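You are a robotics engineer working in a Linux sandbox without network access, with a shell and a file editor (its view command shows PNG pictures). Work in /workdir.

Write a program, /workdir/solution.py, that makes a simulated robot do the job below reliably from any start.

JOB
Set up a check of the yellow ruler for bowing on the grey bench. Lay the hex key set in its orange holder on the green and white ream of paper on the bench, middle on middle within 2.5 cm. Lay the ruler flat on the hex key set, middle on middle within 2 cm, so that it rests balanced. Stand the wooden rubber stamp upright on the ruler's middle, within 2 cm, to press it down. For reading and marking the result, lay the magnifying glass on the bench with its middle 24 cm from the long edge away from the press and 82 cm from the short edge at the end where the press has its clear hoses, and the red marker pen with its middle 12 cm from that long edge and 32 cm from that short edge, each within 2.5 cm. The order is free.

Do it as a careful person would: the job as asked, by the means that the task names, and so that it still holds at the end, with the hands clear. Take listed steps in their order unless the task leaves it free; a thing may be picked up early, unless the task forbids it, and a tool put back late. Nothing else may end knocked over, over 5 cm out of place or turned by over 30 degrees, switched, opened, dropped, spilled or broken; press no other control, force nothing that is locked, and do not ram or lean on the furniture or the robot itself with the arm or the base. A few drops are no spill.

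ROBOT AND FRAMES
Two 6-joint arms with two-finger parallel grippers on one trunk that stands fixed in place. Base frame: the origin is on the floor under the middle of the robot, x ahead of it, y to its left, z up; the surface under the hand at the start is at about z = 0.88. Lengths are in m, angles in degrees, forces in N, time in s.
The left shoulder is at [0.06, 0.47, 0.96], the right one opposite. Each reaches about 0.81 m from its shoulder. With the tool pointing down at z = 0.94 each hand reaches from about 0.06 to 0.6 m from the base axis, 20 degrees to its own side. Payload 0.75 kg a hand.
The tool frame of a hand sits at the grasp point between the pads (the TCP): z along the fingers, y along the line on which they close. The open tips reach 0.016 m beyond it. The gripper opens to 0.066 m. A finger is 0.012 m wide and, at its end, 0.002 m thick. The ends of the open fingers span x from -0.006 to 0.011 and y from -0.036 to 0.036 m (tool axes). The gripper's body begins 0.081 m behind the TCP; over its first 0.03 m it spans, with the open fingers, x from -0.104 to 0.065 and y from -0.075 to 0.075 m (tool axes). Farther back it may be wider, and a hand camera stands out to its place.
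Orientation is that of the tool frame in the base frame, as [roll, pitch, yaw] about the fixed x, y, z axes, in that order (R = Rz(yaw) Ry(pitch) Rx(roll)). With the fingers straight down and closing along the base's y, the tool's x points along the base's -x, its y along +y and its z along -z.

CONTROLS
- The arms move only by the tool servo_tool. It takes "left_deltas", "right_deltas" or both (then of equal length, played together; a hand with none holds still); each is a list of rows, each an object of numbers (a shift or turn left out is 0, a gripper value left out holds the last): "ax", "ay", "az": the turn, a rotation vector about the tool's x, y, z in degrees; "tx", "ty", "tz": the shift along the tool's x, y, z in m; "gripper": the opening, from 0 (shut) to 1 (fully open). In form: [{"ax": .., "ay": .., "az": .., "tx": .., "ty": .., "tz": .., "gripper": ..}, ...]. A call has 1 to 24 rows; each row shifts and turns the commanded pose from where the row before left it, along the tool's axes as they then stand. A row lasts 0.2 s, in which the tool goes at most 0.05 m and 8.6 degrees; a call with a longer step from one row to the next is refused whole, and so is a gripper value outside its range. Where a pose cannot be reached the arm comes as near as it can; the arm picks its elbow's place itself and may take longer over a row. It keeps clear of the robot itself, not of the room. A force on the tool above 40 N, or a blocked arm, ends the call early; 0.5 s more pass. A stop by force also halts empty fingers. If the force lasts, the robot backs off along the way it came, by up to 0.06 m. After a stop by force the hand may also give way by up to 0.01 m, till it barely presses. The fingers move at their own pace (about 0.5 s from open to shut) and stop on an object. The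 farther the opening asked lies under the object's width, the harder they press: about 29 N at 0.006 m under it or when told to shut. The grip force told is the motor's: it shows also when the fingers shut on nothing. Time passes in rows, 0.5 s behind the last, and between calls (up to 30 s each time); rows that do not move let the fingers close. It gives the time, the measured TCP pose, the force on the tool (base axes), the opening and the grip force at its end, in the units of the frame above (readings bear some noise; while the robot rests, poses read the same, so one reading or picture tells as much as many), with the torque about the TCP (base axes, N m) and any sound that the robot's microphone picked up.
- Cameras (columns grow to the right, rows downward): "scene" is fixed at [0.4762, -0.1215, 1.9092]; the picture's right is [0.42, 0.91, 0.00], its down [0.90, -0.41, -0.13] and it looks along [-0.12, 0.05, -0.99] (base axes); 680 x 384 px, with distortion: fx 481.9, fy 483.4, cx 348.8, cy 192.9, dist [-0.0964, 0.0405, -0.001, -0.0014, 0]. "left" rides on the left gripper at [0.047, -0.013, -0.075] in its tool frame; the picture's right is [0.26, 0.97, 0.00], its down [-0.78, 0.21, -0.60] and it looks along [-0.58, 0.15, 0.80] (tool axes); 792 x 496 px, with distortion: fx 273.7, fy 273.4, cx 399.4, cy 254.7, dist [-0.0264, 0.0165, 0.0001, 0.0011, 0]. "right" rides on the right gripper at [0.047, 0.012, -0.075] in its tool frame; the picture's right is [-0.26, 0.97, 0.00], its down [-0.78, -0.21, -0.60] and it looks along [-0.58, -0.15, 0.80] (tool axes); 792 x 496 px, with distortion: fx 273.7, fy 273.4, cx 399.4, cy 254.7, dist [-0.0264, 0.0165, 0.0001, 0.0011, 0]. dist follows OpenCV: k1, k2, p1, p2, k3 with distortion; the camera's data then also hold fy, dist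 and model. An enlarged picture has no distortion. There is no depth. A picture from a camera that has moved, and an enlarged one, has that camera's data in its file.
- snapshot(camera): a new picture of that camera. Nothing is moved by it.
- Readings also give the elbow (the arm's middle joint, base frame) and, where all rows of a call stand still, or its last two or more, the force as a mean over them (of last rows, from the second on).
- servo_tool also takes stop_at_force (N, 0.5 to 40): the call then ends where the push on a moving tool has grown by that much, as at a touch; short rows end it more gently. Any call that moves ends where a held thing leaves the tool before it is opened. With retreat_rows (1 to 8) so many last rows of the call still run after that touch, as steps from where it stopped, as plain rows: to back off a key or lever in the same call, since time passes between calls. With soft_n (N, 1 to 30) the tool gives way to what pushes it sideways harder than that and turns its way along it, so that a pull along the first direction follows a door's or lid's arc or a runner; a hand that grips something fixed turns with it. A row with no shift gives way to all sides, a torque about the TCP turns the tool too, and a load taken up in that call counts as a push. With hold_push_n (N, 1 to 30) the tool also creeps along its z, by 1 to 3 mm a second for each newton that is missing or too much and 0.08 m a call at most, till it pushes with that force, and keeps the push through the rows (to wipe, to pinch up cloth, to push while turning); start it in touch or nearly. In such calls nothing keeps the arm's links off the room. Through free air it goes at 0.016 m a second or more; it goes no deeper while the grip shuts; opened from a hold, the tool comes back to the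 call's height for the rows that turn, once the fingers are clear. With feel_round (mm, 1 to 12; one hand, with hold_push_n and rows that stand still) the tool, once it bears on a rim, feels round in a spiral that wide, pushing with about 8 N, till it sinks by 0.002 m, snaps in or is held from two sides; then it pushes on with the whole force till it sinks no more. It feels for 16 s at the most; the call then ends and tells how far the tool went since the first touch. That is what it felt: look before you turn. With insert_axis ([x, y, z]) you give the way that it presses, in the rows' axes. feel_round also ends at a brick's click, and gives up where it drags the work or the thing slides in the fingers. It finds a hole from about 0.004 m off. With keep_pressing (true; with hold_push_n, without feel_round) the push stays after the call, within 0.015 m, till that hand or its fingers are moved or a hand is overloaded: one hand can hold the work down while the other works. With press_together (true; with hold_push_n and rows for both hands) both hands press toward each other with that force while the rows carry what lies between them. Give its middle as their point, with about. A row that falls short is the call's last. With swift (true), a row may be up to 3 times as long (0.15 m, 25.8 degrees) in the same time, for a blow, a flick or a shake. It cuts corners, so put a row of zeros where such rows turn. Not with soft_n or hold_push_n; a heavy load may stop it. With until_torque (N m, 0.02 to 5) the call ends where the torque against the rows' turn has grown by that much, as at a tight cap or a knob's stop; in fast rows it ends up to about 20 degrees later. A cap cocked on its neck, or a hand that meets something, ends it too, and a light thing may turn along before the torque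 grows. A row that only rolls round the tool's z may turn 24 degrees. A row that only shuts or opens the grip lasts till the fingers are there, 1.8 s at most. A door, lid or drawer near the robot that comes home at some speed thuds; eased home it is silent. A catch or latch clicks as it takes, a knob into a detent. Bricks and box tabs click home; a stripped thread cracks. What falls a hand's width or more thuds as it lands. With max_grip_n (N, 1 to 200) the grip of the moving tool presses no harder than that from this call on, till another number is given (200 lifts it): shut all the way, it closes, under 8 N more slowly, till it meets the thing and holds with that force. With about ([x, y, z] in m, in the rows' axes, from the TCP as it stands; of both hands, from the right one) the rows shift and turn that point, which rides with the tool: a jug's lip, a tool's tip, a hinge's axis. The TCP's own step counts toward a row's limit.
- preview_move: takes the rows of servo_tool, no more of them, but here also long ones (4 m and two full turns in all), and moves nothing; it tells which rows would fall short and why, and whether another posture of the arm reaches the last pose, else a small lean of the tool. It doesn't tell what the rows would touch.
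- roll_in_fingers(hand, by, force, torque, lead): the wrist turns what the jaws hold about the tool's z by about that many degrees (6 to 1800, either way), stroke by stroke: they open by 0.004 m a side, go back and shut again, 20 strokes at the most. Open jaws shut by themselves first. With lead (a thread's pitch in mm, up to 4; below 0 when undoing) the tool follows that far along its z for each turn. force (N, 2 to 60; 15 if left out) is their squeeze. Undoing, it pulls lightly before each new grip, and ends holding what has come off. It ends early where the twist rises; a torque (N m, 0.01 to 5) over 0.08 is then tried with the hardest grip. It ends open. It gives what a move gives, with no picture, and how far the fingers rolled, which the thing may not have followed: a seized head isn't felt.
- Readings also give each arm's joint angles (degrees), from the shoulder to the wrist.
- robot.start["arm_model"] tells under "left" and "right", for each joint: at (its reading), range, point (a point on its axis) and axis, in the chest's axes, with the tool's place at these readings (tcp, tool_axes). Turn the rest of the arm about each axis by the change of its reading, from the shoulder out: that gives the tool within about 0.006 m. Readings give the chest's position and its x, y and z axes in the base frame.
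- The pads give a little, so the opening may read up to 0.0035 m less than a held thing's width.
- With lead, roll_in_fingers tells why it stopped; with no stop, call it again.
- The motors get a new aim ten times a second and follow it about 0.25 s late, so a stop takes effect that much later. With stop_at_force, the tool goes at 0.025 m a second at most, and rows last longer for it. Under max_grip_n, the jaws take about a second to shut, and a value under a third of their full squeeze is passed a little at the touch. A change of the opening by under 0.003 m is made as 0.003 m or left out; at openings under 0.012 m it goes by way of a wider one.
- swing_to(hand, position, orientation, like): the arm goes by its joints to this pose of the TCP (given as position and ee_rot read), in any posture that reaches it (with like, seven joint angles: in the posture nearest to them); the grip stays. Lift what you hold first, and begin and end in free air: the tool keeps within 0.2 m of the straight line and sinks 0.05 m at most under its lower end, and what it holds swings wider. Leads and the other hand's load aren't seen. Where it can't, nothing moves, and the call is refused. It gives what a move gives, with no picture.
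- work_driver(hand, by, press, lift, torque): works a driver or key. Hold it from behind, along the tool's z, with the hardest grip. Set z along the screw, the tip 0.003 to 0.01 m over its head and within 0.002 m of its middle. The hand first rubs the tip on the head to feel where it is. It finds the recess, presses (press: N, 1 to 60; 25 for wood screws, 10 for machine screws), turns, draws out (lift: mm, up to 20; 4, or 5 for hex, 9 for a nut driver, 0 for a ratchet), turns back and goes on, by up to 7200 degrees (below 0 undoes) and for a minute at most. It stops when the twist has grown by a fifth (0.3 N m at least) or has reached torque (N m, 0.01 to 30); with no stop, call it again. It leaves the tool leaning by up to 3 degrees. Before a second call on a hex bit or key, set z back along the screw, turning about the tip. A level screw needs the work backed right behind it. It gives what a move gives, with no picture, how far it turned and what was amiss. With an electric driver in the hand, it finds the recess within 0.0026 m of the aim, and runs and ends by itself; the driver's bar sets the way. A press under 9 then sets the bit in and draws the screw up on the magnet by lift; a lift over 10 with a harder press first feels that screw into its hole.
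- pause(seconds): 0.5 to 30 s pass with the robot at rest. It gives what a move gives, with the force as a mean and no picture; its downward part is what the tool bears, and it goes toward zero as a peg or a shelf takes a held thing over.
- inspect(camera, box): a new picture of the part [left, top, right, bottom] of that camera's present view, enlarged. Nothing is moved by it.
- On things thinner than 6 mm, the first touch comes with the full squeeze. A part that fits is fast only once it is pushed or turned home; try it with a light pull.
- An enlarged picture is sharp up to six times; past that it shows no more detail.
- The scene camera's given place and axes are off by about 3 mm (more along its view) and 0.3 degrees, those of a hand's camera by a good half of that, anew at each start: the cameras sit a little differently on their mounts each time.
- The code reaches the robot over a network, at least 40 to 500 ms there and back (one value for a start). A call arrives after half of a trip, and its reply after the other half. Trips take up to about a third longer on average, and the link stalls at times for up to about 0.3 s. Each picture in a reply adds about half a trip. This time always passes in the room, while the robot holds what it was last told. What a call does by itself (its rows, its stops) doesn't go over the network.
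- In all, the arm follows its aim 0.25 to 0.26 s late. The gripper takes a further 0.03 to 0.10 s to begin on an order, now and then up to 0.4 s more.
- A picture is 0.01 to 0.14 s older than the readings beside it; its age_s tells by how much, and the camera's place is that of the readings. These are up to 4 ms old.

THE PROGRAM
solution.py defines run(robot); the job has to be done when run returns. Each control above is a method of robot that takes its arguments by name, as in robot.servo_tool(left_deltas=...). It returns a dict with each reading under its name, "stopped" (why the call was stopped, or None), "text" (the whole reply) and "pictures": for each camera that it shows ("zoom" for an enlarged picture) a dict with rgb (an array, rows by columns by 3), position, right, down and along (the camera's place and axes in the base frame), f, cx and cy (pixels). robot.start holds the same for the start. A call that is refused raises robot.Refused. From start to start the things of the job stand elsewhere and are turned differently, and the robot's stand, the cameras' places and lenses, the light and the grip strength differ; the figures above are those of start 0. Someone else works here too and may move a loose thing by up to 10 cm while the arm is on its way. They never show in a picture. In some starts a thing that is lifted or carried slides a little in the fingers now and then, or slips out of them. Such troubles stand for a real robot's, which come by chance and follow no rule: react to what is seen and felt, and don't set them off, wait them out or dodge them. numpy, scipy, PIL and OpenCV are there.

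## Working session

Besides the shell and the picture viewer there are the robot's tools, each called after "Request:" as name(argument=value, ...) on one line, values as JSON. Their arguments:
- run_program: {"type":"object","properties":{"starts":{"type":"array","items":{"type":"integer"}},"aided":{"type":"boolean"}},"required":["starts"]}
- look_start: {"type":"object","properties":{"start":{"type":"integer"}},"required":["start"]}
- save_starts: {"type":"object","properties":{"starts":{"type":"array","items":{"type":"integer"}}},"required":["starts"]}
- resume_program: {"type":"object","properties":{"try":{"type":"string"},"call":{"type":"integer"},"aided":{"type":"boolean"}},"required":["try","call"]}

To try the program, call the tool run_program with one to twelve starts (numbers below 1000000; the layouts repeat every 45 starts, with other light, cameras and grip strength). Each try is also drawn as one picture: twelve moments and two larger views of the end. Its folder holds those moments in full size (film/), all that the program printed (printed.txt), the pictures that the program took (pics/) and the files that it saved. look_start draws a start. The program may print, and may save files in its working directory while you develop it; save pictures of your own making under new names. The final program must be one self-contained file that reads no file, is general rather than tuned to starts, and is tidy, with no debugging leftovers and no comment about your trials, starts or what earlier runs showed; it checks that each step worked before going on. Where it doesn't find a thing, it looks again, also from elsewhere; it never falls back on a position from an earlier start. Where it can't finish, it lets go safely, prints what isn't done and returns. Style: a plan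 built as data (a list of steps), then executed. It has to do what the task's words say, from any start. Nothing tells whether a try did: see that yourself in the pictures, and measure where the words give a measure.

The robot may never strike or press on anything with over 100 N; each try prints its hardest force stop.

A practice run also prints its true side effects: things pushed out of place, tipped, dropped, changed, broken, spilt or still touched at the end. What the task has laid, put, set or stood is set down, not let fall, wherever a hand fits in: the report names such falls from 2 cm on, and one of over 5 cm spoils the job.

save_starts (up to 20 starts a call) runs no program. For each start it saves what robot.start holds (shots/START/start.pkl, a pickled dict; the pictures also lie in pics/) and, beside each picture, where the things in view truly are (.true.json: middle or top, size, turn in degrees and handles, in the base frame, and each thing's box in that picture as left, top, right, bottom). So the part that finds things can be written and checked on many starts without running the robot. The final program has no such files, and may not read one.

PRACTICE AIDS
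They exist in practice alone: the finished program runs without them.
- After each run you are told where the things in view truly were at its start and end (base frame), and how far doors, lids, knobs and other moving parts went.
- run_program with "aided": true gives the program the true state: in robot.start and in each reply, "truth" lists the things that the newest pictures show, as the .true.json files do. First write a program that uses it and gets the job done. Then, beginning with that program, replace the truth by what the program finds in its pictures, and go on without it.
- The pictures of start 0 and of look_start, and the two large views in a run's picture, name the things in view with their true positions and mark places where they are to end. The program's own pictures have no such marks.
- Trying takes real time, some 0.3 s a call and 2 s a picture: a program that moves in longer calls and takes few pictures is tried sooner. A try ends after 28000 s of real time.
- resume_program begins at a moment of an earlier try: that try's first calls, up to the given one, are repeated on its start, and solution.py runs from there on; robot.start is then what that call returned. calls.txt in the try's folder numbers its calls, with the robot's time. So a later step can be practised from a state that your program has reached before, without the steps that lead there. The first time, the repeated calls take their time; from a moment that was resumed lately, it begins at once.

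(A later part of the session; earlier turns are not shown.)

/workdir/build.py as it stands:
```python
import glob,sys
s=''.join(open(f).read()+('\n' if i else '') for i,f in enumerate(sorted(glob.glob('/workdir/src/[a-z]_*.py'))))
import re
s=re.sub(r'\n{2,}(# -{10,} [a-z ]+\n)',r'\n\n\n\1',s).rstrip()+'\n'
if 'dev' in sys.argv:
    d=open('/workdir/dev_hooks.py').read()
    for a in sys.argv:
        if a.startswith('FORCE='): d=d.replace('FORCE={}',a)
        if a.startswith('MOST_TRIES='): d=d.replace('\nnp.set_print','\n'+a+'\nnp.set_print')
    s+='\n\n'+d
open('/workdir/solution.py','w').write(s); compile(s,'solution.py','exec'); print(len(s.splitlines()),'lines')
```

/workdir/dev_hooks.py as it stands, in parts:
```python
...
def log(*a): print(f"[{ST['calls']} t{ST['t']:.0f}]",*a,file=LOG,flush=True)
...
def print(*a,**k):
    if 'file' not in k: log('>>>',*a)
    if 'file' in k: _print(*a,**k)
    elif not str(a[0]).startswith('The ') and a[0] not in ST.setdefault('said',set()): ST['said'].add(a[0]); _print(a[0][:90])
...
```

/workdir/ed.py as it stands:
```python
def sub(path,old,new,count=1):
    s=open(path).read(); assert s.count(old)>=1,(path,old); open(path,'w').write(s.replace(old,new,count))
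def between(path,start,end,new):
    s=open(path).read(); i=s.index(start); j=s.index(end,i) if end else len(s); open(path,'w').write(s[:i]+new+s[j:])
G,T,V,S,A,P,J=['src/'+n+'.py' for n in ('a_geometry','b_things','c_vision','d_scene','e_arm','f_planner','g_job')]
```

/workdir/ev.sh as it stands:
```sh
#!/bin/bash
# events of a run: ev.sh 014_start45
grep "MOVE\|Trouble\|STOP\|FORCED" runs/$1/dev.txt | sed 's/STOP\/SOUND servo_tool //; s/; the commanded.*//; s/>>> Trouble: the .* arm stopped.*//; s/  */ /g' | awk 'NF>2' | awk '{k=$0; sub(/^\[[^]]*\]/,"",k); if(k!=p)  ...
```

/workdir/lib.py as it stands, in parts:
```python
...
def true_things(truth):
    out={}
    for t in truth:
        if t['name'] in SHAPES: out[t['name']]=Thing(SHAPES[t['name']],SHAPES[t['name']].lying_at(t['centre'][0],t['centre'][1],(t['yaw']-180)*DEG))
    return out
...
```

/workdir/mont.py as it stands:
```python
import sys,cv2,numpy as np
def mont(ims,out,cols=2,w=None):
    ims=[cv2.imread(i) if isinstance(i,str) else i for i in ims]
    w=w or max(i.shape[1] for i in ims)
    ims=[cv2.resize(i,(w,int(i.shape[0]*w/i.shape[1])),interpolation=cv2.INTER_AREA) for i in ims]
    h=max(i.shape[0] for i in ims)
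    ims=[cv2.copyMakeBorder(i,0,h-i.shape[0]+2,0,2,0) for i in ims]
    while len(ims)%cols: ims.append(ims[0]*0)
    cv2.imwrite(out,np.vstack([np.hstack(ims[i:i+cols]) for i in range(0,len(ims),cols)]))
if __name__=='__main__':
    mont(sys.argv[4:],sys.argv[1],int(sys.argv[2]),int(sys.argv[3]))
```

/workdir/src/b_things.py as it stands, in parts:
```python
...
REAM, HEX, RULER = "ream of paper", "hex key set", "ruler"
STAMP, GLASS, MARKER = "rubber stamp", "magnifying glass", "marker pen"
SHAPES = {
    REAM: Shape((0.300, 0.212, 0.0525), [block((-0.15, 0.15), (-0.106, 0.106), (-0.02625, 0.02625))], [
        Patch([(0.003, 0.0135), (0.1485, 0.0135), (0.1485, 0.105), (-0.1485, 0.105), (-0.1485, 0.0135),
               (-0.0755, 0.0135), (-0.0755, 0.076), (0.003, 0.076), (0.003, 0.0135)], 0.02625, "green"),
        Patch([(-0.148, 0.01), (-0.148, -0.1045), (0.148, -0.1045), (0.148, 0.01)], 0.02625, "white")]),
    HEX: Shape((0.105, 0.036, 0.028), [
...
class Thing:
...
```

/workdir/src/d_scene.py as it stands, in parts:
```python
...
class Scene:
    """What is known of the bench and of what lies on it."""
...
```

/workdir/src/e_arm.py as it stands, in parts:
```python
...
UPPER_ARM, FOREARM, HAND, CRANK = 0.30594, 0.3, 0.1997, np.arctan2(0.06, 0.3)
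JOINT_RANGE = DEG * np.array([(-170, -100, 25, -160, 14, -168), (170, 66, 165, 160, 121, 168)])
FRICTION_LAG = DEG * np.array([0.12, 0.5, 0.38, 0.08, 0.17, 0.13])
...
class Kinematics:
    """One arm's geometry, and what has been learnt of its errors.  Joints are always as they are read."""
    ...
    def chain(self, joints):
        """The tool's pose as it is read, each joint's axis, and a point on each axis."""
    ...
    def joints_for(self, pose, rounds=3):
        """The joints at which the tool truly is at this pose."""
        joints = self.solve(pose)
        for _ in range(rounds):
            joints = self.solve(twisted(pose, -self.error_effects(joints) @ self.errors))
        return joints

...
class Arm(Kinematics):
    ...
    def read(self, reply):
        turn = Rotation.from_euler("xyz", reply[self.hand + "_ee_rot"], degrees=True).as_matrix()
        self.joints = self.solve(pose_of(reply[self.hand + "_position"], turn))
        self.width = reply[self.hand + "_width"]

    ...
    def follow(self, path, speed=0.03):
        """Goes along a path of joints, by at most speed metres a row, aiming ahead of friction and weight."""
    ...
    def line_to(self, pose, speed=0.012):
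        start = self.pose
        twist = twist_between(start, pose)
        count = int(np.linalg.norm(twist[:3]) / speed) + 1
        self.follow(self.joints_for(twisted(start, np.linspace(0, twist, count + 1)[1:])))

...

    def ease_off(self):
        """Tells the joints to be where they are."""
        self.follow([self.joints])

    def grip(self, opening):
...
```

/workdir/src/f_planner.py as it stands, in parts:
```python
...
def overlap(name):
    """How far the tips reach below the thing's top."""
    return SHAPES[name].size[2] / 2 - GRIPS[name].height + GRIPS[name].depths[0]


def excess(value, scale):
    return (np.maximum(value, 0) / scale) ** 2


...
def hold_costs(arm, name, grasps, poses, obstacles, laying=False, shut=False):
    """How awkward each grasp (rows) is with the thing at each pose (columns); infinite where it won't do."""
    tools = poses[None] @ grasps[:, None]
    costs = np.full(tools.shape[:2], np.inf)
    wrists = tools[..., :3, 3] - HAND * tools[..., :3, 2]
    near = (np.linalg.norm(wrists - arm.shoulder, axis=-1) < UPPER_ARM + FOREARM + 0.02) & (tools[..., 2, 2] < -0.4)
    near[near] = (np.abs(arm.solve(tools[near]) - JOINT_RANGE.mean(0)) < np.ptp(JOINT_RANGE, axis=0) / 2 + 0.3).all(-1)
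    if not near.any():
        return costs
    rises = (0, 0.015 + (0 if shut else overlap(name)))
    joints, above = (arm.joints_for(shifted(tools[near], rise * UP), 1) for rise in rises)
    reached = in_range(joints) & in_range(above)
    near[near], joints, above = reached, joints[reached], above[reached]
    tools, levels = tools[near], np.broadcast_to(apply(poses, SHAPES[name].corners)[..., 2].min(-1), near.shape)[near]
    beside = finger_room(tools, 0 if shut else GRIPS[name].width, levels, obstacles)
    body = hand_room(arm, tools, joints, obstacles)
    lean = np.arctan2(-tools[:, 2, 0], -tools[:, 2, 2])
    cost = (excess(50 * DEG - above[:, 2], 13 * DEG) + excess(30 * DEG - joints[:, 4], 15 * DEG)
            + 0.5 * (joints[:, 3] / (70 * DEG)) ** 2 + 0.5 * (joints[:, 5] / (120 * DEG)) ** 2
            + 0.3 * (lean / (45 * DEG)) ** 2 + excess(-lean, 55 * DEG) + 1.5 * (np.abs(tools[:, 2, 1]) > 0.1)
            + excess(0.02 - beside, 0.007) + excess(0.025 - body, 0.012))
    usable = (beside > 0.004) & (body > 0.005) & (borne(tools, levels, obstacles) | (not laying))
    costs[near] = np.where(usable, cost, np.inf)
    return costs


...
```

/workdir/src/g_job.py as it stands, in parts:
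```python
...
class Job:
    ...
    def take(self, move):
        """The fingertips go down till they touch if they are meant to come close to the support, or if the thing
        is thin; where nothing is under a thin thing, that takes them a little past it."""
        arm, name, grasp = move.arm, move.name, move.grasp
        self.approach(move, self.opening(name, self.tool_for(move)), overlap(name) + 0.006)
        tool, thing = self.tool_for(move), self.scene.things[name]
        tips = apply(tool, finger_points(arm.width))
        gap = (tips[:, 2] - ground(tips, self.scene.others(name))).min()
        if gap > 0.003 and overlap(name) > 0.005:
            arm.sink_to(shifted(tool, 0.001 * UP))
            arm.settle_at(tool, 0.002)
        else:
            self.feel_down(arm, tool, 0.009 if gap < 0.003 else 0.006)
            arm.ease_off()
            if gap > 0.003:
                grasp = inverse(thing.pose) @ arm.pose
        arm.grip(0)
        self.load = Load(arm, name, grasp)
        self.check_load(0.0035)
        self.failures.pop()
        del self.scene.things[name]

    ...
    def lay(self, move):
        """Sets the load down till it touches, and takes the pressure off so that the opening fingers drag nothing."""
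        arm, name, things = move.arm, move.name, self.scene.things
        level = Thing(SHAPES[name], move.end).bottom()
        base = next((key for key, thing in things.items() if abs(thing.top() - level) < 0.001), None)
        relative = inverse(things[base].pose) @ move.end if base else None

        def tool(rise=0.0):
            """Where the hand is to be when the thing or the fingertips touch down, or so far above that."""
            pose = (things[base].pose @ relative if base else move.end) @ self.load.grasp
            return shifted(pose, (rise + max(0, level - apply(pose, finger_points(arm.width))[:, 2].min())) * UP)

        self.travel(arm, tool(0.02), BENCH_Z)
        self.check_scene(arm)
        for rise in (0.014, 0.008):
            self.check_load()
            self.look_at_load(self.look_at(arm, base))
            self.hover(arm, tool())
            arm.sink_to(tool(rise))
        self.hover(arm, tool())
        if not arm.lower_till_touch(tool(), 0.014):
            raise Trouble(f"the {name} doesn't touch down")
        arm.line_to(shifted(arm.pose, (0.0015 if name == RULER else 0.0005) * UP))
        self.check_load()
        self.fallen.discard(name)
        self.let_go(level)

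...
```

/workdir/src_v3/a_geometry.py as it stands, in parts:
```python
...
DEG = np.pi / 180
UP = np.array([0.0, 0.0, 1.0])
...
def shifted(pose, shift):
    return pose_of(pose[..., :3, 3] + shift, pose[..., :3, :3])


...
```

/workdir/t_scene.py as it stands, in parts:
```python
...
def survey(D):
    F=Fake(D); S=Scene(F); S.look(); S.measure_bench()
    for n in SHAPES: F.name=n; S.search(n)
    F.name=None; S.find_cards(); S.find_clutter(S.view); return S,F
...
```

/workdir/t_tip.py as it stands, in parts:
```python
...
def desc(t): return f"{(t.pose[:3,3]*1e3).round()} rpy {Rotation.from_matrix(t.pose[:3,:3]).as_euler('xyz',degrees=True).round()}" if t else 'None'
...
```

Request:
run_program(starts=[94,99,106,107,108,109])

```text
start 94: the program ran to its end; ended at 457 s after 340 calls; force stops 0; side effects: none; picture: runs/021_start94/film.png
truly, at the start (base frame, m): hex key set middle [0.311, 0.083, 0.894], turned 180.0 degrees; ream of paper middle [0.47, -0.06, 0.906], turned 180.0 degrees; ruler middle [0.328, -0.204, 0.881], turned 180.0 degrees; rubber stamp middle [0.394, -0.253, 0.919], turned 180.0 degrees; magnifying glass middle [0.32, -0.472, 0.889], turned 180.0 degrees; layout bench top [0.57, -0.38, 0.88], turned 180.0 degrees; marker pen middle [0.397, 0.269, 0.889], turned 180.0 degrees; blank blue card middle [0.62, 0.145, 0.88], its own corners [[0.52, 0.297, 0.88], [0.51, 0.0, 0.88], [0.72, -0.007, 0.88], [0.73, 0.289, 0.88]], 100% lying open
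truly, at the end (base frame, m): hex key set middle [0.471, -0.059, 0.946], turned 130.0 degrees; ream of paper middle [0.47, -0.06, 0.906], turned 180.0 degrees; ruler middle [0.469, -0.059, 0.962], turned -132.0 degrees; rubber stamp middle [0.469, -0.062, 1.002], turned -142.0 degrees; magnifying glass middle [0.457, -0.404, 0.889], turned -111.0 degrees; layout bench top [0.57, -0.38, 0.88], turned 180.0 degrees; marker pen middle [0.341, 0.1, 0.889], turned 170.0 degrees
truly, parts that move: air blast knob turns from -120 (shut) to 120 (open) degrees: 0 at the start, 0 to 0 on the way, 0 at the end
Trouble: dropped on purpose.
All is done.

start 99: the program ran to its end; ended at 557 s after 384 calls; force stops 0; side effects: none; picture: runs/021_start99/film.png
truly, at the start (base frame, m): hex key set middle [0.48, 0.141, 0.894], turned 180.0 degrees; ream of paper middle [0.52, -0.01, 0.906], turned 180.0 degrees; ruler middle [0.461, -0.218, 0.881], turned 180.0 degrees; rubber stamp middle [0.351, -0.376, 0.919], turned 180.0 degrees; magnifying glass middle [0.427, -0.458, 0.889], turned 180.0 degrees; layout bench top [0.62, -0.33, 0.88], turned 180.0 degrees; marker pen middle [0.442, 0.204, 0.889], turned 180.0 degrees
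truly, at the end (base frame, m): hex key set middle [0.52, -0.009, 0.946], turned 150.0 degrees; ream of paper middle [0.52, -0.01, 0.906], turned 180.0 degrees; ruler middle [0.52, -0.008, 0.962], turned -139.0 degrees; rubber stamp middle [0.521, -0.007, 1.002], turned -140.0 degrees; magnifying glass middle [0.502, -0.35, 0.889], turned 91.0 degrees; layout bench top [0.62, -0.33, 0.88], turned 180.0 degrees; marker pen middle [0.385, 0.149, 0.889], turned -129.0 degrees
truly, parts that move: air blast knob turns from -120 (shut) to 120 (open) degrees: 0 at the start, 0 to 0 on the way, 0 at the end
Trouble: dropped on purpose.
All is done.

start 106: the program ran to its end; ended at 466 s after 381 calls; force stops 0; side effects: none; picture: runs/021_start106/film.png
truly, at the start (base frame, m): hex key set middle [0.387, 0.099, 0.894], turned 180.0 degrees; ream of paper middle [0.397, -0.051, 0.906], turned -177.0 degrees; ruler middle [0.4, -0.241, 0.881], turned 180.0 degrees; rubber stamp middle [0.529, -0.3, 0.919], turned 180.0 degrees; magnifying glass middle [0.331, -0.437, 0.889], turned 180.0 degrees; layout bench top [0.57, -0.38, 0.88], turned 180.0 degrees; marker pen middle [0.427, 0.355, 0.889], turned 180.0 degrees; blank blue card middle [0.62, 0.145, 0.88], its own corners [[0.52, 0.297, 0.88], [0.51, 0.0, 0.88], [0.72, -0.007, 0.88], [0.73, 0.289, 0.88]], 100% lying open
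truly, at the end (base frame, m): hex key set middle [0.396, -0.051, 0.946], turned 122.0 degrees; ream of paper middle [0.397, -0.051, 0.906], turned -177.0 degrees; ruler middle [0.395, -0.05, 0.962], turned -129.0 degrees; rubber stamp middle [0.395, -0.05, 1.002], turned -137.0 degrees; magnifying glass middle [0.451, -0.403, 0.889], turned 93.0 degrees; layout bench top [0.57, -0.38, 0.88], turned 180.0 degrees; marker pen middle [0.342, 0.098, 0.889], turned 163.0 degrees
Trouble: dropped on purpose.
Trouble: the ruler is not where it was.
All is done.

start 107: the program ran to its end; ended at 491 s after 403 calls; force stops 1, the hardest at 40 N; side effects: none; picture: runs/021_start107/film.png
truly, at the start (base frame, m): hex key set middle [0.311, 0.158, 0.894], turned 180.0 degrees; ream of paper middle [0.592, -0.003, 0.906], turned 73.0 degrees; ruler middle [0.318, -0.288, 0.881], turned 180.0 degrees; rubber stamp middle [0.454, -0.244, 0.919], turned 180.0 degrees; magnifying glass middle [0.354, -0.392, 0.889], turned 180.0 degrees; layout bench top [0.57, -0.33, 0.88], turned 180.0 degrees; marker pen middle [0.362, 0.367, 0.889], turned 180.0 degrees; blank blue card middle [0.62, 0.195, 0.88], its own corners [[0.52, 0.347, 0.88], [0.51, 0.05, 0.88], [0.72, 0.043, 0.88], [0.73, 0.339, 0.88]], 100% lying open; finished work tray middle [0.615, -0.495, 0.895], turned -90.0 degrees; gold flower proof card middle [0.615, -0.495, 0.884], its own corners [[0.51, -0.347, 0.884], [0.51, -0.644, 0.884], [0.72, -0.644, 0.884], [0.72, -0.347, 0.884]], 100% lying open
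truly, at the end (base frame, m): hex key set middle [0.592, -0.003, 0.946], turned -37.0 degrees; ream of paper middle [0.592, -0.003, 0.906], turned 73.0 degrees; ruler middle [0.59, -0.003, 0.962], turned -136.0 degrees; rubber stamp middle [0.592, -0.002, 1.002], turned -107.0 degrees; magnifying glass middle [0.454, -0.352, 0.889], turned -107.0 degrees; layout bench top [0.57, -0.33, 0.88], turned 180.0 degrees; marker pen middle [0.341, 0.149, 0.889], turned 133.0 degrees
truly, parts that move: air blast knob turns from -120 (shut) to 120 (open) degrees: 0 at the start, 0 to 0 on the way, 0 at the end; sheet gap knob turns from 0 (shut) to 180 (open) degrees: 0 at the start, 0 to 0 on the way, 0 at the end
Trouble: the left arm stopped in row 2 (left hand): the force on the tool passed its limit
Trouble: dropped on purpose.
Trouble: the ruler is not where it was.
All is done.

start 108: the program ran to its end; ended at 493 s after 405 calls; force stops 1, the hardest at 40 N; side effects: none; picture: runs/021_start108/film.png
truly, at the start (base frame, m): hex key set middle [0.377, 0.3, 0.894], turned 180.0 degrees; ream of paper middle [0.525, 0.055, 0.906], turned -3.0 degrees; ruler middle [0.379, -0.089, 0.881], turned 180.0 degrees; rubber stamp middle [0.327, -0.197, 0.919], turned 180.0 degrees; magnifying glass middle [0.327, -0.446, 0.889], turned 180.0 degrees; layout bench top [0.57, -0.28, 0.88], turned 180.0 degrees; marker pen middle [0.309, 0.367, 0.889], turned 180.0 degrees; finished work tray middle [0.615, -0.445, 0.895], turned -90.0 degrees; gold flower proof card middle [0.615, -0.445, 0.884], its own corners [[0.51, -0.297, 0.884], [0.51, -0.594, 0.884], [0.72, -0.594, 0.884], [0.72, -0.297, 0.884]], 100% lying open; blank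 blue card middle [0.62, 0.245, 0.88], its own corners [[0.52, 0.397, 0.88], [0.51, 0.1, 0.88], [0.72, 0.093, 0.88], [0.73, 0.389, 0.88]], 100% lying open
truly, at the end (base frame, m): hex key set middle [0.525, 0.057, 0.946], turned 137.0 degrees; ream of paper middle [0.525, 0.055, 0.906], turned -3.0 degrees; ruler middle [0.527, 0.058, 0.962], turned 107.0 degrees; rubber stamp middle [0.519, 0.056, 1.002], turned -111.0 degrees; magnifying glass middle [0.454, -0.302, 0.889], turned 87.0 degrees; layout bench top [0.57, -0.28, 0.88], turned 180.0 degrees; marker pen middle [0.341, 0.197, 0.889], turned 67.0 degrees
truly, parts that move: air blast knob turns from -120 (shut) to 120 (open) degrees: 0 at the start, 0 to 0 on the way, 0 at the end
Trouble: the left arm stopped in row 1 (left hand): the force on the tool passed its limit
Trouble: dropped on purpose.
All is done.

start 109: the program ran to its end; ended at 670 s after 475 calls; force stops 9, the hardest at 40 N; side effects: none; picture: runs/021_start109/film.png
truly, at the start (base frame, m): hex key set middle [0.342, 0.136, 0.894], turned -180.0 degrees; ream of paper middle [0.428, -0.079, 0.906], turned -12.0 degrees; ruler middle [0.376, -0.233, 0.881], turned -180.0 degrees; rubber stamp middle [0.369, -0.283, 0.919], turned -180.0 degrees; magnifying glass middle [0.381, -0.459, 0.889], turned -180.0 degrees; layout bench top [0.57, -0.33, 0.88], turned -180.0 degrees; marker pen middle [0.421, 0.323, 0.889], turned -180.0 degrees; blank blue card middle [0.62, 0.195, 0.88], its own corners [[0.52, 0.347, 0.88], [0.51, 0.05, 0.88], [0.72, 0.043, 0.88], [0.73, 0.34, 0.88]], 100% lying open
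truly, at the end (base frame, m): hex key set middle [0.425, -0.077, 0.946], turned 8.0 degrees; ream of paper middle [0.428, -0.079, 0.906], turned -12.0 degrees; ruler middle [0.425, -0.077, 0.961], turned -102.0 degrees; rubber stamp middle [0.427, -0.078, 1.002], turned -112.0 degrees; magnifying glass middle [0.456, -0.349, 0.889], turned -142.0 degrees; layout bench top [0.57, -0.33, 0.88], turned -180.0 degrees; marker pen middle [0.341, 0.147, 0.889], turned 128.0 degrees
truly, parts that move: air blast knob turns from -120 (shut) to 120 (open) degrees: 0 at the start, 0 to 0 on the way, 0 at the end
Trouble: the hex key set is not where it was.
Trouble: the left arm stopped in row 2 (left hand): the force on the tool passed its limit
Trouble: the left arm stopped in row 7 (left hand): the force on the tool passed its limit
Trouble: the left arm stopped in row 5 (left hand): the force on the tool passed its limit
Trouble: the left arm stopped in row 4 (left hand): the force on the tool passed its limit
Trouble: dropped on purpose.
All is done.
```

```bash
cd /workdir; cat > t_stops.py <<'E'
from lib import *
import pickle,re,sys
np.set_printoptions(precision=0)
for f in sorted(glob.glob('runs/0*/dev.txt')):
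    run=f.split('/')[1]
    if int(run[:3])<int(sys.argv[1]): continue
    cs=[int(m[1]) for l in open(f) if (m:=re.match(r'\[(\d+) .*STOP.*force on the tool',l))]
    if not cs: continue
    L=pickle.load(open(f'runs/{run}/lag.pkl','rb'))
    for l in L:
        if l['call'] in cs:
            K=Kinematics(1 if l['hand']=='left' else -1); p=K.chain(l['after'])[0]
            print(run,l['call'],l['hand'][0],'q',l['after']/DEG,'from',l['before'][1:3]/DEG,'to',l['path'][-1][1:3]/DEG,'n',len(l['path']),'minbend %.0f'%(l['path'][:,2].min()/DEG),'tcp',p[:3,3]*1e3,'w %.0f'%(l['width']*1e3),'touch' if l['touch'] else '')
E
python3 t_stops.py 21; ./ev.sh 021_start109 | cut -c1-110 | head -24
```

```text
021_start107 41 l q [-43.  45.  46.   6.  44.  -5.] from [45. 45.] to [45. 46.] n 1 minbend 46 tcp [577.   8. 979.] w 36 
021_start109 63 l q [-57.  53.  30.   5.  67.  -6.] from [53. 28.] to [52. 31.] n 1 minbend 31 tcp [438. -89. 963.] w 36 
021_start109 64 l q [-57.  48.  32.   4.  67.  -5.] from [53. 30.] to [  4. 110.] n 24 minbend 27 tcp [ 439.  -80. 1000.] w 36 
021_start109 65 l q [-56.  46.  36.   3.  65.  -4.] from [48. 32.] to [  0. 108.] n 21 minbend 32 tcp [ 440.  -74. 1004.] w 36 
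021_start109 66 l q [-55.  44.  39.   3.  64.  -3.] from [46. 36.] to [ -0. 108.] n 21 minbend 36 tcp [ 442.  -67. 1010.] w 36 
021_start109 83 l q [-55.  53.  29.  -2.  69.   7.] from [54. 25.] to [53. 28.] n 1 minbend 28 tcp [434. -86. 958.] w 36 
021_start109 84 l q [-55.  50.  30.  -3.  70.   7.] from [53. 29.] to [  6. 108.] n 24 minbend 24 tcp [434. -77. 982.] w 36 
021_start109 85 l q [-54.  47.  35.  -3.  68.   9.] from [50. 30.] to [  4. 106.] n 21 minbend 30 tcp [436. -70. 987.] w 36 
021_start109 86 l q [-54.  46.  36.  -4.  67.   9.] from [47. 35.] to [  3. 106.] n 20 minbend 35 tcp [437. -67. 990.] w 36 
021_start109 87 l q [-53.  44.  40.  -4.  65.  11.] from [46. 36.] to [  3. 106.] n 20 minbend 36 tcp [439. -59. 994.] w 36 
[12 t4] MOVE hex key set left cost 1.0 lean 38 up 1 roll 0 s -2 to [428.1 -75.4 946.5] yaw -52
[21 t28] >>> Trouble: the hex key set is not where it was.
[32 t38] MOVE hex key set left cost 2.5 lean 38 up 1 roll 0 s 13 to [428.1 -75.3 946.5] yaw -52
[63 t84] stopped in row 2 (left hand): the force on the tool passed its limit at 40 N (the readings are from a
[64 t86] stopped in row 7 (left hand): the force on the tool passed its limit at 40 N (the readings are from a
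[65 t87] stopped in row 5 (left hand): the force on the tool passed its limit at 40 N (the readings are from a
[73 t94] MOVE hex key set left cost 2.7 lean 33 up 1 roll -0 s 14 to [424.8 -70.3 946.5] yaw -62
[83 t114] stopped in row 2 (left hand): the force on the tool passed its limit at 40 N (the readings are from 
[84 t116] stopped in row 7 (left hand): the force on the tool passed its limit at 40 N (the readings are from 
[85 t117] stopped in row 5 (left hand): the force on the tool passed its limit at 40 N (the readings are from 
[86 t119] stopped in row 4 (left hand): the force on the tool passed its limit at 40 N (the readings are from 
[87 t121] stopped in row 5 (left hand): the force on the tool passed its limit at 40 N (the readings are from 
[94 t126] MOVE hex key set left cost 4.5 lean 31 up 1 roll -0 s 14 to [360. -0. 946.5] yaw -80
[129 t200] MOVE hex key set right cost 0.3 lean 15 up 1 roll 0 s -1 to [428.1 -75.5 946.5] yaw -172
[182 t272] MOVE marker pen left cost 0.0 lean 0 up 1 roll 0 s 2 to [341.7 150. 889.2] yaw -52
[233 t349] MOVE ruler right cost 4.7 lean 30 up 1 roll 0 s -31 to [427.3 -75.1 962. ] yaw 68
[262 t392] FORCED DROP ruler 21 40 [ 400.4 -178.9 999.1]
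[264 t395] >>> Trouble: dropped on purpose.
[276 t404] MOVE magnifying glass right cost 2.2 lean 23 up 1 roll 0 s 8 to [ 454.2 -349.1 889. ] yaw 38
[331 t476] MOVE rubber stamp right cost 4.0 lean 0 up 1 roll 0 s 2 to [ 320. -500. 919.] yaw -40
[376 t536] MOVE ruler right cost 0.1 lean 7 up 1 roll 0 s -3 to [427.3 -75.1 962. ] yaw -102
[428 t603] MOVE rubber stamp right cost 0.2 lean 15 up 1 roll 0 s 1 to [ 424.9 -75.4 1002.5] yaw 68
```

```bash
cd /workdir; cat > /tmp/e.py <<'E'
exec(open('ed.py').read())
sub(A,"(-170, -100, 25, -160, 14, -168)","(-170, -100, 35, -160, 14, -168)")
sub(P,"excess(50 * DEG - above[:, 2], 13 * DEG)","excess(56 * DEG - above[:, 2], 12 * DEG)")
E
python3 /tmp/e.py; grep -B7 -A1 STOP runs/021_start108/dev.txt | cut -c1-160; (python3 t_plan.py 'range(0,35,2)' > /tmp/a.txt 2>&1 &  python3 t_plan.py 'range(1,35,2)' > /tmp/b.txt 2>&1; wait); cat /tmp/a.txt /tmp/b.txt | sort -n | awk 'NF>2'
```

```text
[74 t98]       line [-0.7  0.9  0. ] off [ 0.2 -0.5 -1.1 -0.  -0.  -0.1]
[74 t98]     settled in 1 [ 0.2 -0.5 -1.1 -0.  -0.  -0.1] trim [0. 0. 0. 0. 0. 0.]
[75 t100]       line [-0.1  0.2 -7. ] off [-0.1 -0.  -0.5  0.   0.1 -0. ]
[76 t100]       line [ 0.   0.2 -6.5] off [-0.  -0.5 -0.2 -0.   0.1 -0.3]
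[77 t102]       line [0.  0.5 0. ] off [-0.1 -0.5 -0.1 -0.1 -0.1 -0.3]
[77 t102]     settled in 1 [-0.1 -0.5 -0.1 -0.1 -0.1 -0.3] trim [0. 0. 0. 0. 0. 0.]
[82 t107]     touch z [7.6 4.8 3.5 3.4 3.3 3.2] xy [ 0.5 -0.1]
[84 t109] STOP/SOUND servo_tool stopped in row 1 (left hand): the force on the tool passed its limit at 40 N (the readings are from after the stop); the command
[84 t109] >>> Trouble: the left arm stopped in row 1 (left hand): the force on the tool passed its limit at 40 N (the readings are from after the stop); the com
0  hex/l c8.7 l23r s-14 18
9  hex/l c7.5 l30r s-16 16
10  rul/l c8.1 l38 s12 19
12  hex/l c4.6 l38 s-17 o6 9
13  rul/r c5.5 l7 s3 o398 15
19  rul/r c3.8 l30 s-31 12
23 SLIDE rea/l c0.1 l30 s-167[23. -2.] | mar/l c5.1 l0r s2 o6 | rub/r c5.1 l45 s-2 o228 15
27  rul/r c5.1 l0 s2 o298 | rub/r c4.7 l0 s2 o389 16
29 SLIDE rea/l c0.3 l30 s-27[ -3. -18.] 5
33  SLIDE rul/r c9.1 l20 s-2[  0. -30.] 8
```

```bash
cd /workdir; cat > d.py <<'E'
from t_scene import *
from t_tip import desc
D=pickle.load(open('runs/011_start17/log.pkl','rb'))
r=Scene.refine
def refine(S,n,p):
    s,t=r(S,n,p)
    if n==STAMP: print('   ',n[:3],desc(Thing(SHAPES[n],p)),'->',round(s,2),desc(t))
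    return s,t
Scene.refine=refine
S,F=survey(D); print(desc(true_things(D['truth'])[STAMP]))
E
python3 d.py
```

```text
    rub [ 458. -248.  922.] rpy [ 0.  0. 50.] -> 0.98 [ 452. -246.  922.] rpy [   0.    0. -180.]
[ 454. -244.  919.] rpy [0. 0. 0.]
```

```bash
cd /workdir; cat > /tmp/e.py <<'E'
exec(open('ed.py').read())
sub(J,"""            arm.ease_off()
            if gap > 0.003:
""","""            arm.ease_off(0.001 * (overlap(name) > 0.005))
            if gap > 0.003:
""")
sub(J,"        arm.line_to(shifted(arm.pose, (0.0015 if name == RULER else 0.0005) * UP))\n","        arm.ease_off(0.0015 if name == RULER else 0.0005)\n")
sub(A,'''    def ease_off(self):
        """Tells the joints to be where they are."""
        self.follow([self.joints])
''','''    def ease_off(self, rise=0.0):
        """Stops pressing: tells the tool to be where it is, or that much higher."""
        self.follow([self.joints_for(shifted(self.pose, rise * UP)) if rise else self.joints])
''')
E
python3 /tmp/e.py; python3 build.py dev 'FORCE={HEX:1}'; cp -r src src_v4
```

```text
1881 lines
```

Request:
run_program(starts=[90,95,100,102,110,111])

```text
start 90: the program ran to its end; ended at 534 s after 347 calls; force stops 0; side effects: none; picture: runs/022_start90/film.png
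truly, at the start (base frame, m): hex key set middle [0.459, 0.183, 0.894], turned -180.0 degrees; ream of paper middle [0.52, 0.04, 0.906], turned 180.0 degrees; ruler middle [0.381, -0.101, 0.881], turned -180.0 degrees; rubber stamp middle [0.512, -0.202, 0.919], turned -180.0 degrees; magnifying glass middle [0.383, -0.42, 0.889], turned -180.0 degrees; layout bench top [0.62, -0.28, 0.88], turned -180.0 degrees; marker pen middle [0.46, 0.276, 0.889], turned -180.0 degrees
truly, at the end (base frame, m): hex key set middle [0.52, 0.042, 0.946], turned 130.0 degrees; ream of paper middle [0.52, 0.04, 0.906], turned 180.0 degrees; ruler middle [0.519, 0.042, 0.962], turned -132.0 degrees; rubber stamp middle [0.52, 0.042, 1.002], turned -130.0 degrees; magnifying glass middle [0.511, -0.293, 0.889], turned -140.0 degrees; layout bench top [0.62, -0.28, 0.88], turned -180.0 degrees; marker pen middle [0.387, 0.196, 0.889], turned 60.0 degrees
truly, parts that move: air blast knob turns from -120 (shut) to 120 (open) degrees: 0 at the start, 0 to 0 on the way, 0 at the end
Trouble: dropped on purpose.
All is done.

start 95: the program ran to its end; ended at 437 s after 383 calls; force stops 0; side effects: none; picture: runs/022_start95/film.png
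truly, at the start (base frame, m): hex key set middle [0.303, 0.177, 0.894], turned 180.0 degrees; ream of paper middle [0.505, -0.049, 0.906], turned -180.0 degrees; ruler middle [0.318, -0.2, 0.881], turned 180.0 degrees; rubber stamp middle [0.478, -0.246, 0.919], turned 180.0 degrees; magnifying glass middle [0.377, -0.42, 0.889], turned 180.0 degrees; layout bench top [0.57, -0.38, 0.88], turned 180.0 degrees; marker pen middle [0.34, 0.323, 0.889], turned 180.0 degrees; blank blue card middle [0.62, 0.145, 0.88], its own corners [[0.52, 0.297, 0.88], [0.51, 0.0, 0.88], [0.72, -0.007, 0.88], [0.73, 0.289, 0.88]], 100% lying open; finished work tray middle [0.615, -0.545, 0.895], turned -90.0 degrees; gold flower proof card middle [0.615, -0.545, 0.884], its own corners [[0.51, -0.397, 0.884], [0.51, -0.694, 0.884], [0.72, -0.694, 0.884], [0.72, -0.397, 0.884]], 100% lying open
truly, at the end (base frame, m): hex key set middle [0.506, -0.049, 0.946], turned -49.0 degrees; ream of paper middle [0.505, -0.049, 0.906], turned -180.0 degrees; ruler middle [0.506, -0.05, 0.962], turned -140.0 degrees; rubber stamp middle [0.506, -0.049, 1.002], turned -150.0 degrees; magnifying glass middle [0.452, -0.397, 0.889], turned -110.0 degrees; layout bench top [0.57, -0.38, 0.88], turned 180.0 degrees; marker pen middle [0.34, 0.098, 0.889], turned 81.0 degrees
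truly, parts that move: air blast knob turns from -120 (shut) to 120 (open) degrees: 0 at the start, 0 to 0 on the way, 0 at the end
Trouble: the left arm stopped in row 8 (left hand): the held thing left the tool; the comm
Trouble: the right arm stopped in row 20 (right hand): the held thing left the tool; the c
All is done.

start 100: the program ran to its end; ended at 821 s after 866 calls; force stops 0; side effects: none; picture: runs/022_start100/film.png
truly, at the start (base frame, m): hex key set middle [0.398, 0.314, 0.894], turned 180.0 degrees; ream of paper middle [0.422, 0.11, 0.906], turned -176.0 degrees; ruler middle [0.401, -0.05, 0.881], turned 180.0 degrees; rubber stamp middle [0.434, -0.279, 0.919], turned 180.0 degrees; magnifying glass middle [0.423, -0.411, 0.889], turned 180.0 degrees; layout bench top [0.62, -0.18, 0.88], turned 180.0 degrees; marker pen middle [0.379, 0.494, 0.889], turned 180.0 degrees; finished work tray middle [0.665, -0.345, 0.895], turned -90.0 degrees; gold flower proof card middle [0.665, -0.345, 0.884], its own corners [[0.56, -0.197, 0.884], [0.56, -0.494, 0.884], [0.77, -0.494, 0.884], [0.77, -0.197, 0.884]], 100% lying open
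truly, at the end (base frame, m): hex key set middle [0.423, 0.108, 0.946], turned 164.0 degrees; ream of paper middle [0.422, 0.11, 0.906], turned -176.0 degrees; ruler middle [0.423, 0.107, 0.962], turned -126.0 degrees; rubber stamp middle [0.429, 0.107, 1.002], turned 81.0 degrees; magnifying glass middle [0.508, -0.2, 0.889], turned 94.0 degrees; layout bench top [0.62, -0.18, 0.88], turned 180.0 degrees; marker pen middle [0.392, 0.297, 0.889], turned 155.0 degrees
Trouble: the hex key set is not where it was.
Trouble: dropped on purpose.
Trouble: the right arm stopped in row 19 (right hand): the held thing left the tool; the c
Trouble: the magnifying glass is not in the right hand as it should be.
Trouble: the right arm stopped in row 4 (right hand): the held thing left the tool; the co
Trouble: the magnifying glass is not where it was.
All is done.

start 102: the program ran to its end; ended at 408 s after 375 calls; force stops 0; side effects: none; picture: runs/022_start102/film.png
truly, at the start (base frame, m): hex key set middle [0.417, 0.187, 0.894], turned -180.0 degrees; ream of paper middle [0.553, -0.032, 0.906], turned 114.0 degrees; ruler middle [0.314, -0.196, 0.881], turned -180.0 degrees; rubber stamp middle [0.437, -0.283, 0.919], turned -180.0 degrees; magnifying glass middle [0.378, -0.395, 0.889], turned -180.0 degrees; layout bench top [0.57, -0.33, 0.88], turned -180.0 degrees; marker pen middle [0.388, 0.229, 0.889], turned -180.0 degrees; blank blue card middle [0.62, 0.195, 0.88], its own corners [[0.52, 0.347, 0.88], [0.51, 0.05, 0.88], [0.72, 0.043, 0.88], [0.73, 0.34, 0.88]], 100% lying open; finished work tray middle [0.615, -0.495, 0.895], turned -90.0 degrees; gold flower proof card middle [0.615, -0.495, 0.884], its own corners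 [[0.51, -0.347, 0.884], [0.51, -0.644, 0.884], [0.72, -0.644, 0.884], [0.72, -0.347, 0.884]], 100% lying open
truly, at the end (base frame, m): hex key set middle [0.554, -0.033, 0.946], turned 134.0 degrees; ream of paper middle [0.553, -0.032, 0.906], turned 114.0 degrees; ruler middle [0.554, -0.031, 0.962], turned -136.0 degrees; rubber stamp middle [0.552, -0.029, 1.002], turned -112.0 degrees; magnifying glass middle [0.454, -0.349, 0.889], turned -106.0 degrees; layout bench top [0.57, -0.33, 0.88], turned -180.0 degrees; marker pen middle [0.342, 0.152, 0.889], turned 134.0 degrees
truly, parts that move: air blast knob turns from -120 (shut) to 120 (open) degrees: 0 at the start, 0 to 0 on the way, 0 at the end
Trouble: dropped on purpose.
Trouble: the ruler is not where it was.
All is done.

start 110: the program ran to its end; ended at 398 s after 337 calls; force stops 0; side effects: none; picture: runs/022_start110/film.png
truly, at the start (base frame, m): hex key set middle [0.292, 0.329, 0.894], turned -180.0 degrees; ream of paper middle [0.47, 0.19, 0.906], turned 180.0 degrees; ruler middle [0.438, -0.01, 0.881], turned -180.0 degrees; rubber stamp middle [0.386, -0.129, 0.919], turned -180.0 degrees; magnifying glass middle [0.339, -0.315, 0.889], turned -180.0 degrees; layout bench top [0.57, -0.13, 0.88], turned -180.0 degrees; marker pen middle [0.441, 0.419, 0.889], turned -180.0 degrees; finished work tray middle [0.615, -0.295, 0.895], turned -90.0 degrees; gold flower proof card middle [0.615, -0.295, 0.884], its own corners [[0.51, -0.147, 0.884], [0.51, -0.444, 0.884], [0.72, -0.444, 0.884], [0.72, -0.147, 0.884]], 100% lying open; blank blue card middle [0.62, 0.395, 0.88], its own corners [[0.52, 0.547, 0.88], [0.51, 0.25, 0.88], [0.72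, 0.243, 0.88], [0.73, 0.54, 0.88]], 100% lying open
truly, at the end (base frame, m): hex key set middle [0.471, 0.189, 0.946], turned 80.0 degrees; ream of paper middle [0.47, 0.19, 0.906], turned 180.0 degrees; ruler middle [0.472, 0.187, 0.962], turned 151.0 degrees; rubber stamp middle [0.468, 0.186, 1.002], turned -171.0 degrees; magnifying glass middle [0.456, -0.148, 0.889], turned -110.0 degrees; layout bench top [0.57, -0.13, 0.88], turned -180.0 degrees; marker pen middle [0.347, 0.348, 0.889], turned 171.0 degrees
truly, parts that move: air blast knob turns from -120 (shut) to 120 (open) degrees: 0 at the start, 0 to 0 on the way, 0 at the end
Trouble: dropped on purpose.
All is done.

start 111: the program ran to its end; ended at 394 s after 375 calls; force stops 0; side effects: none; picture: runs/022_start111/film.png
truly, at the start (base frame, m): hex key set middle [0.355, 0.164, 0.894], turned 180.0 degrees; ream of paper middle [0.462, 0.001, 0.906], turned -176.0 degrees; ruler middle [0.425, -0.19, 0.881], turned 180.0 degrees; rubber stamp middle [0.357, -0.27, 0.919], turned 180.0 degrees; magnifying glass middle [0.292, -0.349, 0.889], turned 180.0 degrees; layout bench top [0.57, -0.33, 0.88], turned 180.0 degrees; marker pen middle [0.296, 0.353, 0.889], turned 180.0 degrees; blank blue card middle [0.62, 0.195, 0.88], its own corners [[0.52, 0.347, 0.88], [0.51, 0.05, 0.88], [0.72, 0.043, 0.88], [0.73, 0.339, 0.88]], 100% lying open
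truly, at the end (base frame, m): hex key set middle [0.462, 0.001, 0.946], turned 134.0 degrees; ream of paper middle [0.462, 0.001, 0.906], turned -176.0 degrees; ruler middle [0.463, 0.001, 0.962], turned 53.0 degrees; rubber stamp middle [0.464, 0.002, 1.002], turned -146.0 degrees; magnifying glass middle [0.451, -0.354, 0.889], turned -135.0 degrees; layout bench top [0.57, -0.33, 0.88], turned 180.0 degrees; marker pen middle [0.34, 0.147, 0.889], turned -175.0 degrees
truly, parts that move: air blast knob turns from -120 (shut) to 120 (open) degrees: 0 at the start, 0 to 0 on the way, 0 at the end
Trouble: dropped on purpose.
All is done.
```

```bash
cd /workdir; ./ev.sh 022_start100 | head -120; python3 t_shift.py 20 | tail -30; python3 t_stops.py 22 | tail
```

```text
[10 t3] MOVE hex key set left cost 0.1 lean 0 up 1 roll 0 s 2 to [419.7 103.9 946.5] yaw -5
[19 t27] >>> Trouble: the hex key set is not where it was.
[30 t34] MOVE hex key set left cost 0.1 lean 7 up 1 roll 0 s 2 to [419.7 103.9 946.5] yaw -15
[53 t66] FORCED DROP hex key set 13 23 [429.5 250.3 967.9]
[55 t68] >>> Trouble: dropped on purpose.
[67 t79] MOVE hex key set left cost 4.7 lean 7 up 1 roll -11 s 2 to [419.7 103.9 946.5] yaw -15
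[133 t136] MOVE marker pen left cost 0.0 lean 0 up 1 roll 0 s 2 to [387.2 289.8 889.2] yaw -25
[201 t207] MOVE magnifying glass right cost 1.5 lean 7 up 1 roll 0 s 10 to [ 502.2 -210.1 889. ] yaw -85
[281 t286] MOVE ruler right cost 9.2 lean 0 up 1 roll 0 s 17 to [ 440. -500. 881.5] yaw -40
[313 t331] stopped in row 19 (right hand): the held thing left the tool
[332 t342] MOVE magnifying glass right cost 8.3 lean -7 up 1 roll 0 s 33 to [ 400. -500. 889.] yaw 180
[364 t381] >>> Trouble: the magnifying glass is not in the right hand as it should be.
[396 t393] MOVE magnifying glass right cost 8.4 lean 7 up 1 roll 0 s 37 to [ 440. -500. 889.] yaw 0
[424 t432] >>> Trouble: the magnifying glass is not in the right hand as it should be.
[456 t444] MOVE magnifying glass right cost 10.2 lean -22 up 1 roll 0 s 31 to [ 400. -450. 889.] yaw 180
[483 t484] stopped in row 4 (right hand): the held thing left the tool
[515 t495] MOVE magnifying glass right cost 10.0 SLIDE lean 0 up 1 roll 0 s 8 to [ 494.8 -234. 889. ] yaw -82
[530 t522] >>> Trouble: the magnifying glass is not where it was.
[560 t532] MOVE magnifying glass right cost 10.1 SLIDE lean 20 up 1 roll 0 s 5 to [ 494.8 -234. 889. ] yaw -82
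[616 t584] MOVE ruler right cost 2.1 lean 38 up 1 roll 0 s -18 to [419.3 103.2 962. ] yaw 55
[695 t653] MOVE rubber stamp right cost 2.0 lean 52 up 1 roll 0 s 2 to [ 420.9 102.9 1002.5] yaw -95
[773 t730] MOVE magnifying glass right cost 5.8 lean -22 up 1 roll 0 s 4 to [ 502.2 -210.1 889. ] yaw -85
hex 20 err median 1.8 90% 2.6 max 3.0
mar 18 err median 1.7 90% 4.1 max 6.6
     6.6 {} 022_start110 lean 7 up 1 roll 0 s 2
mag 19 err median 3.0 90% 6.2 max 11.0
     7.8 {} 022_start100 lean -22 up 1 roll 0 s 4
     11.0 {} 022_start90 lean 30 up 1 roll 0 s 7
rul 18 err median 1.6 90% 3.0 max 5.1
     5.1 {'hex': 38.9} 020_start99 lean 30 up 1 roll 0 s -1
     2.3 {'hex': 2.2} 021_start109 lean 7 up 1 roll 0 s -3
rub 17 err median 1.4 90% 4.1 max 7.9
     7.9 {} 021_start108 lean 52 up 1 roll 0 s -1
```

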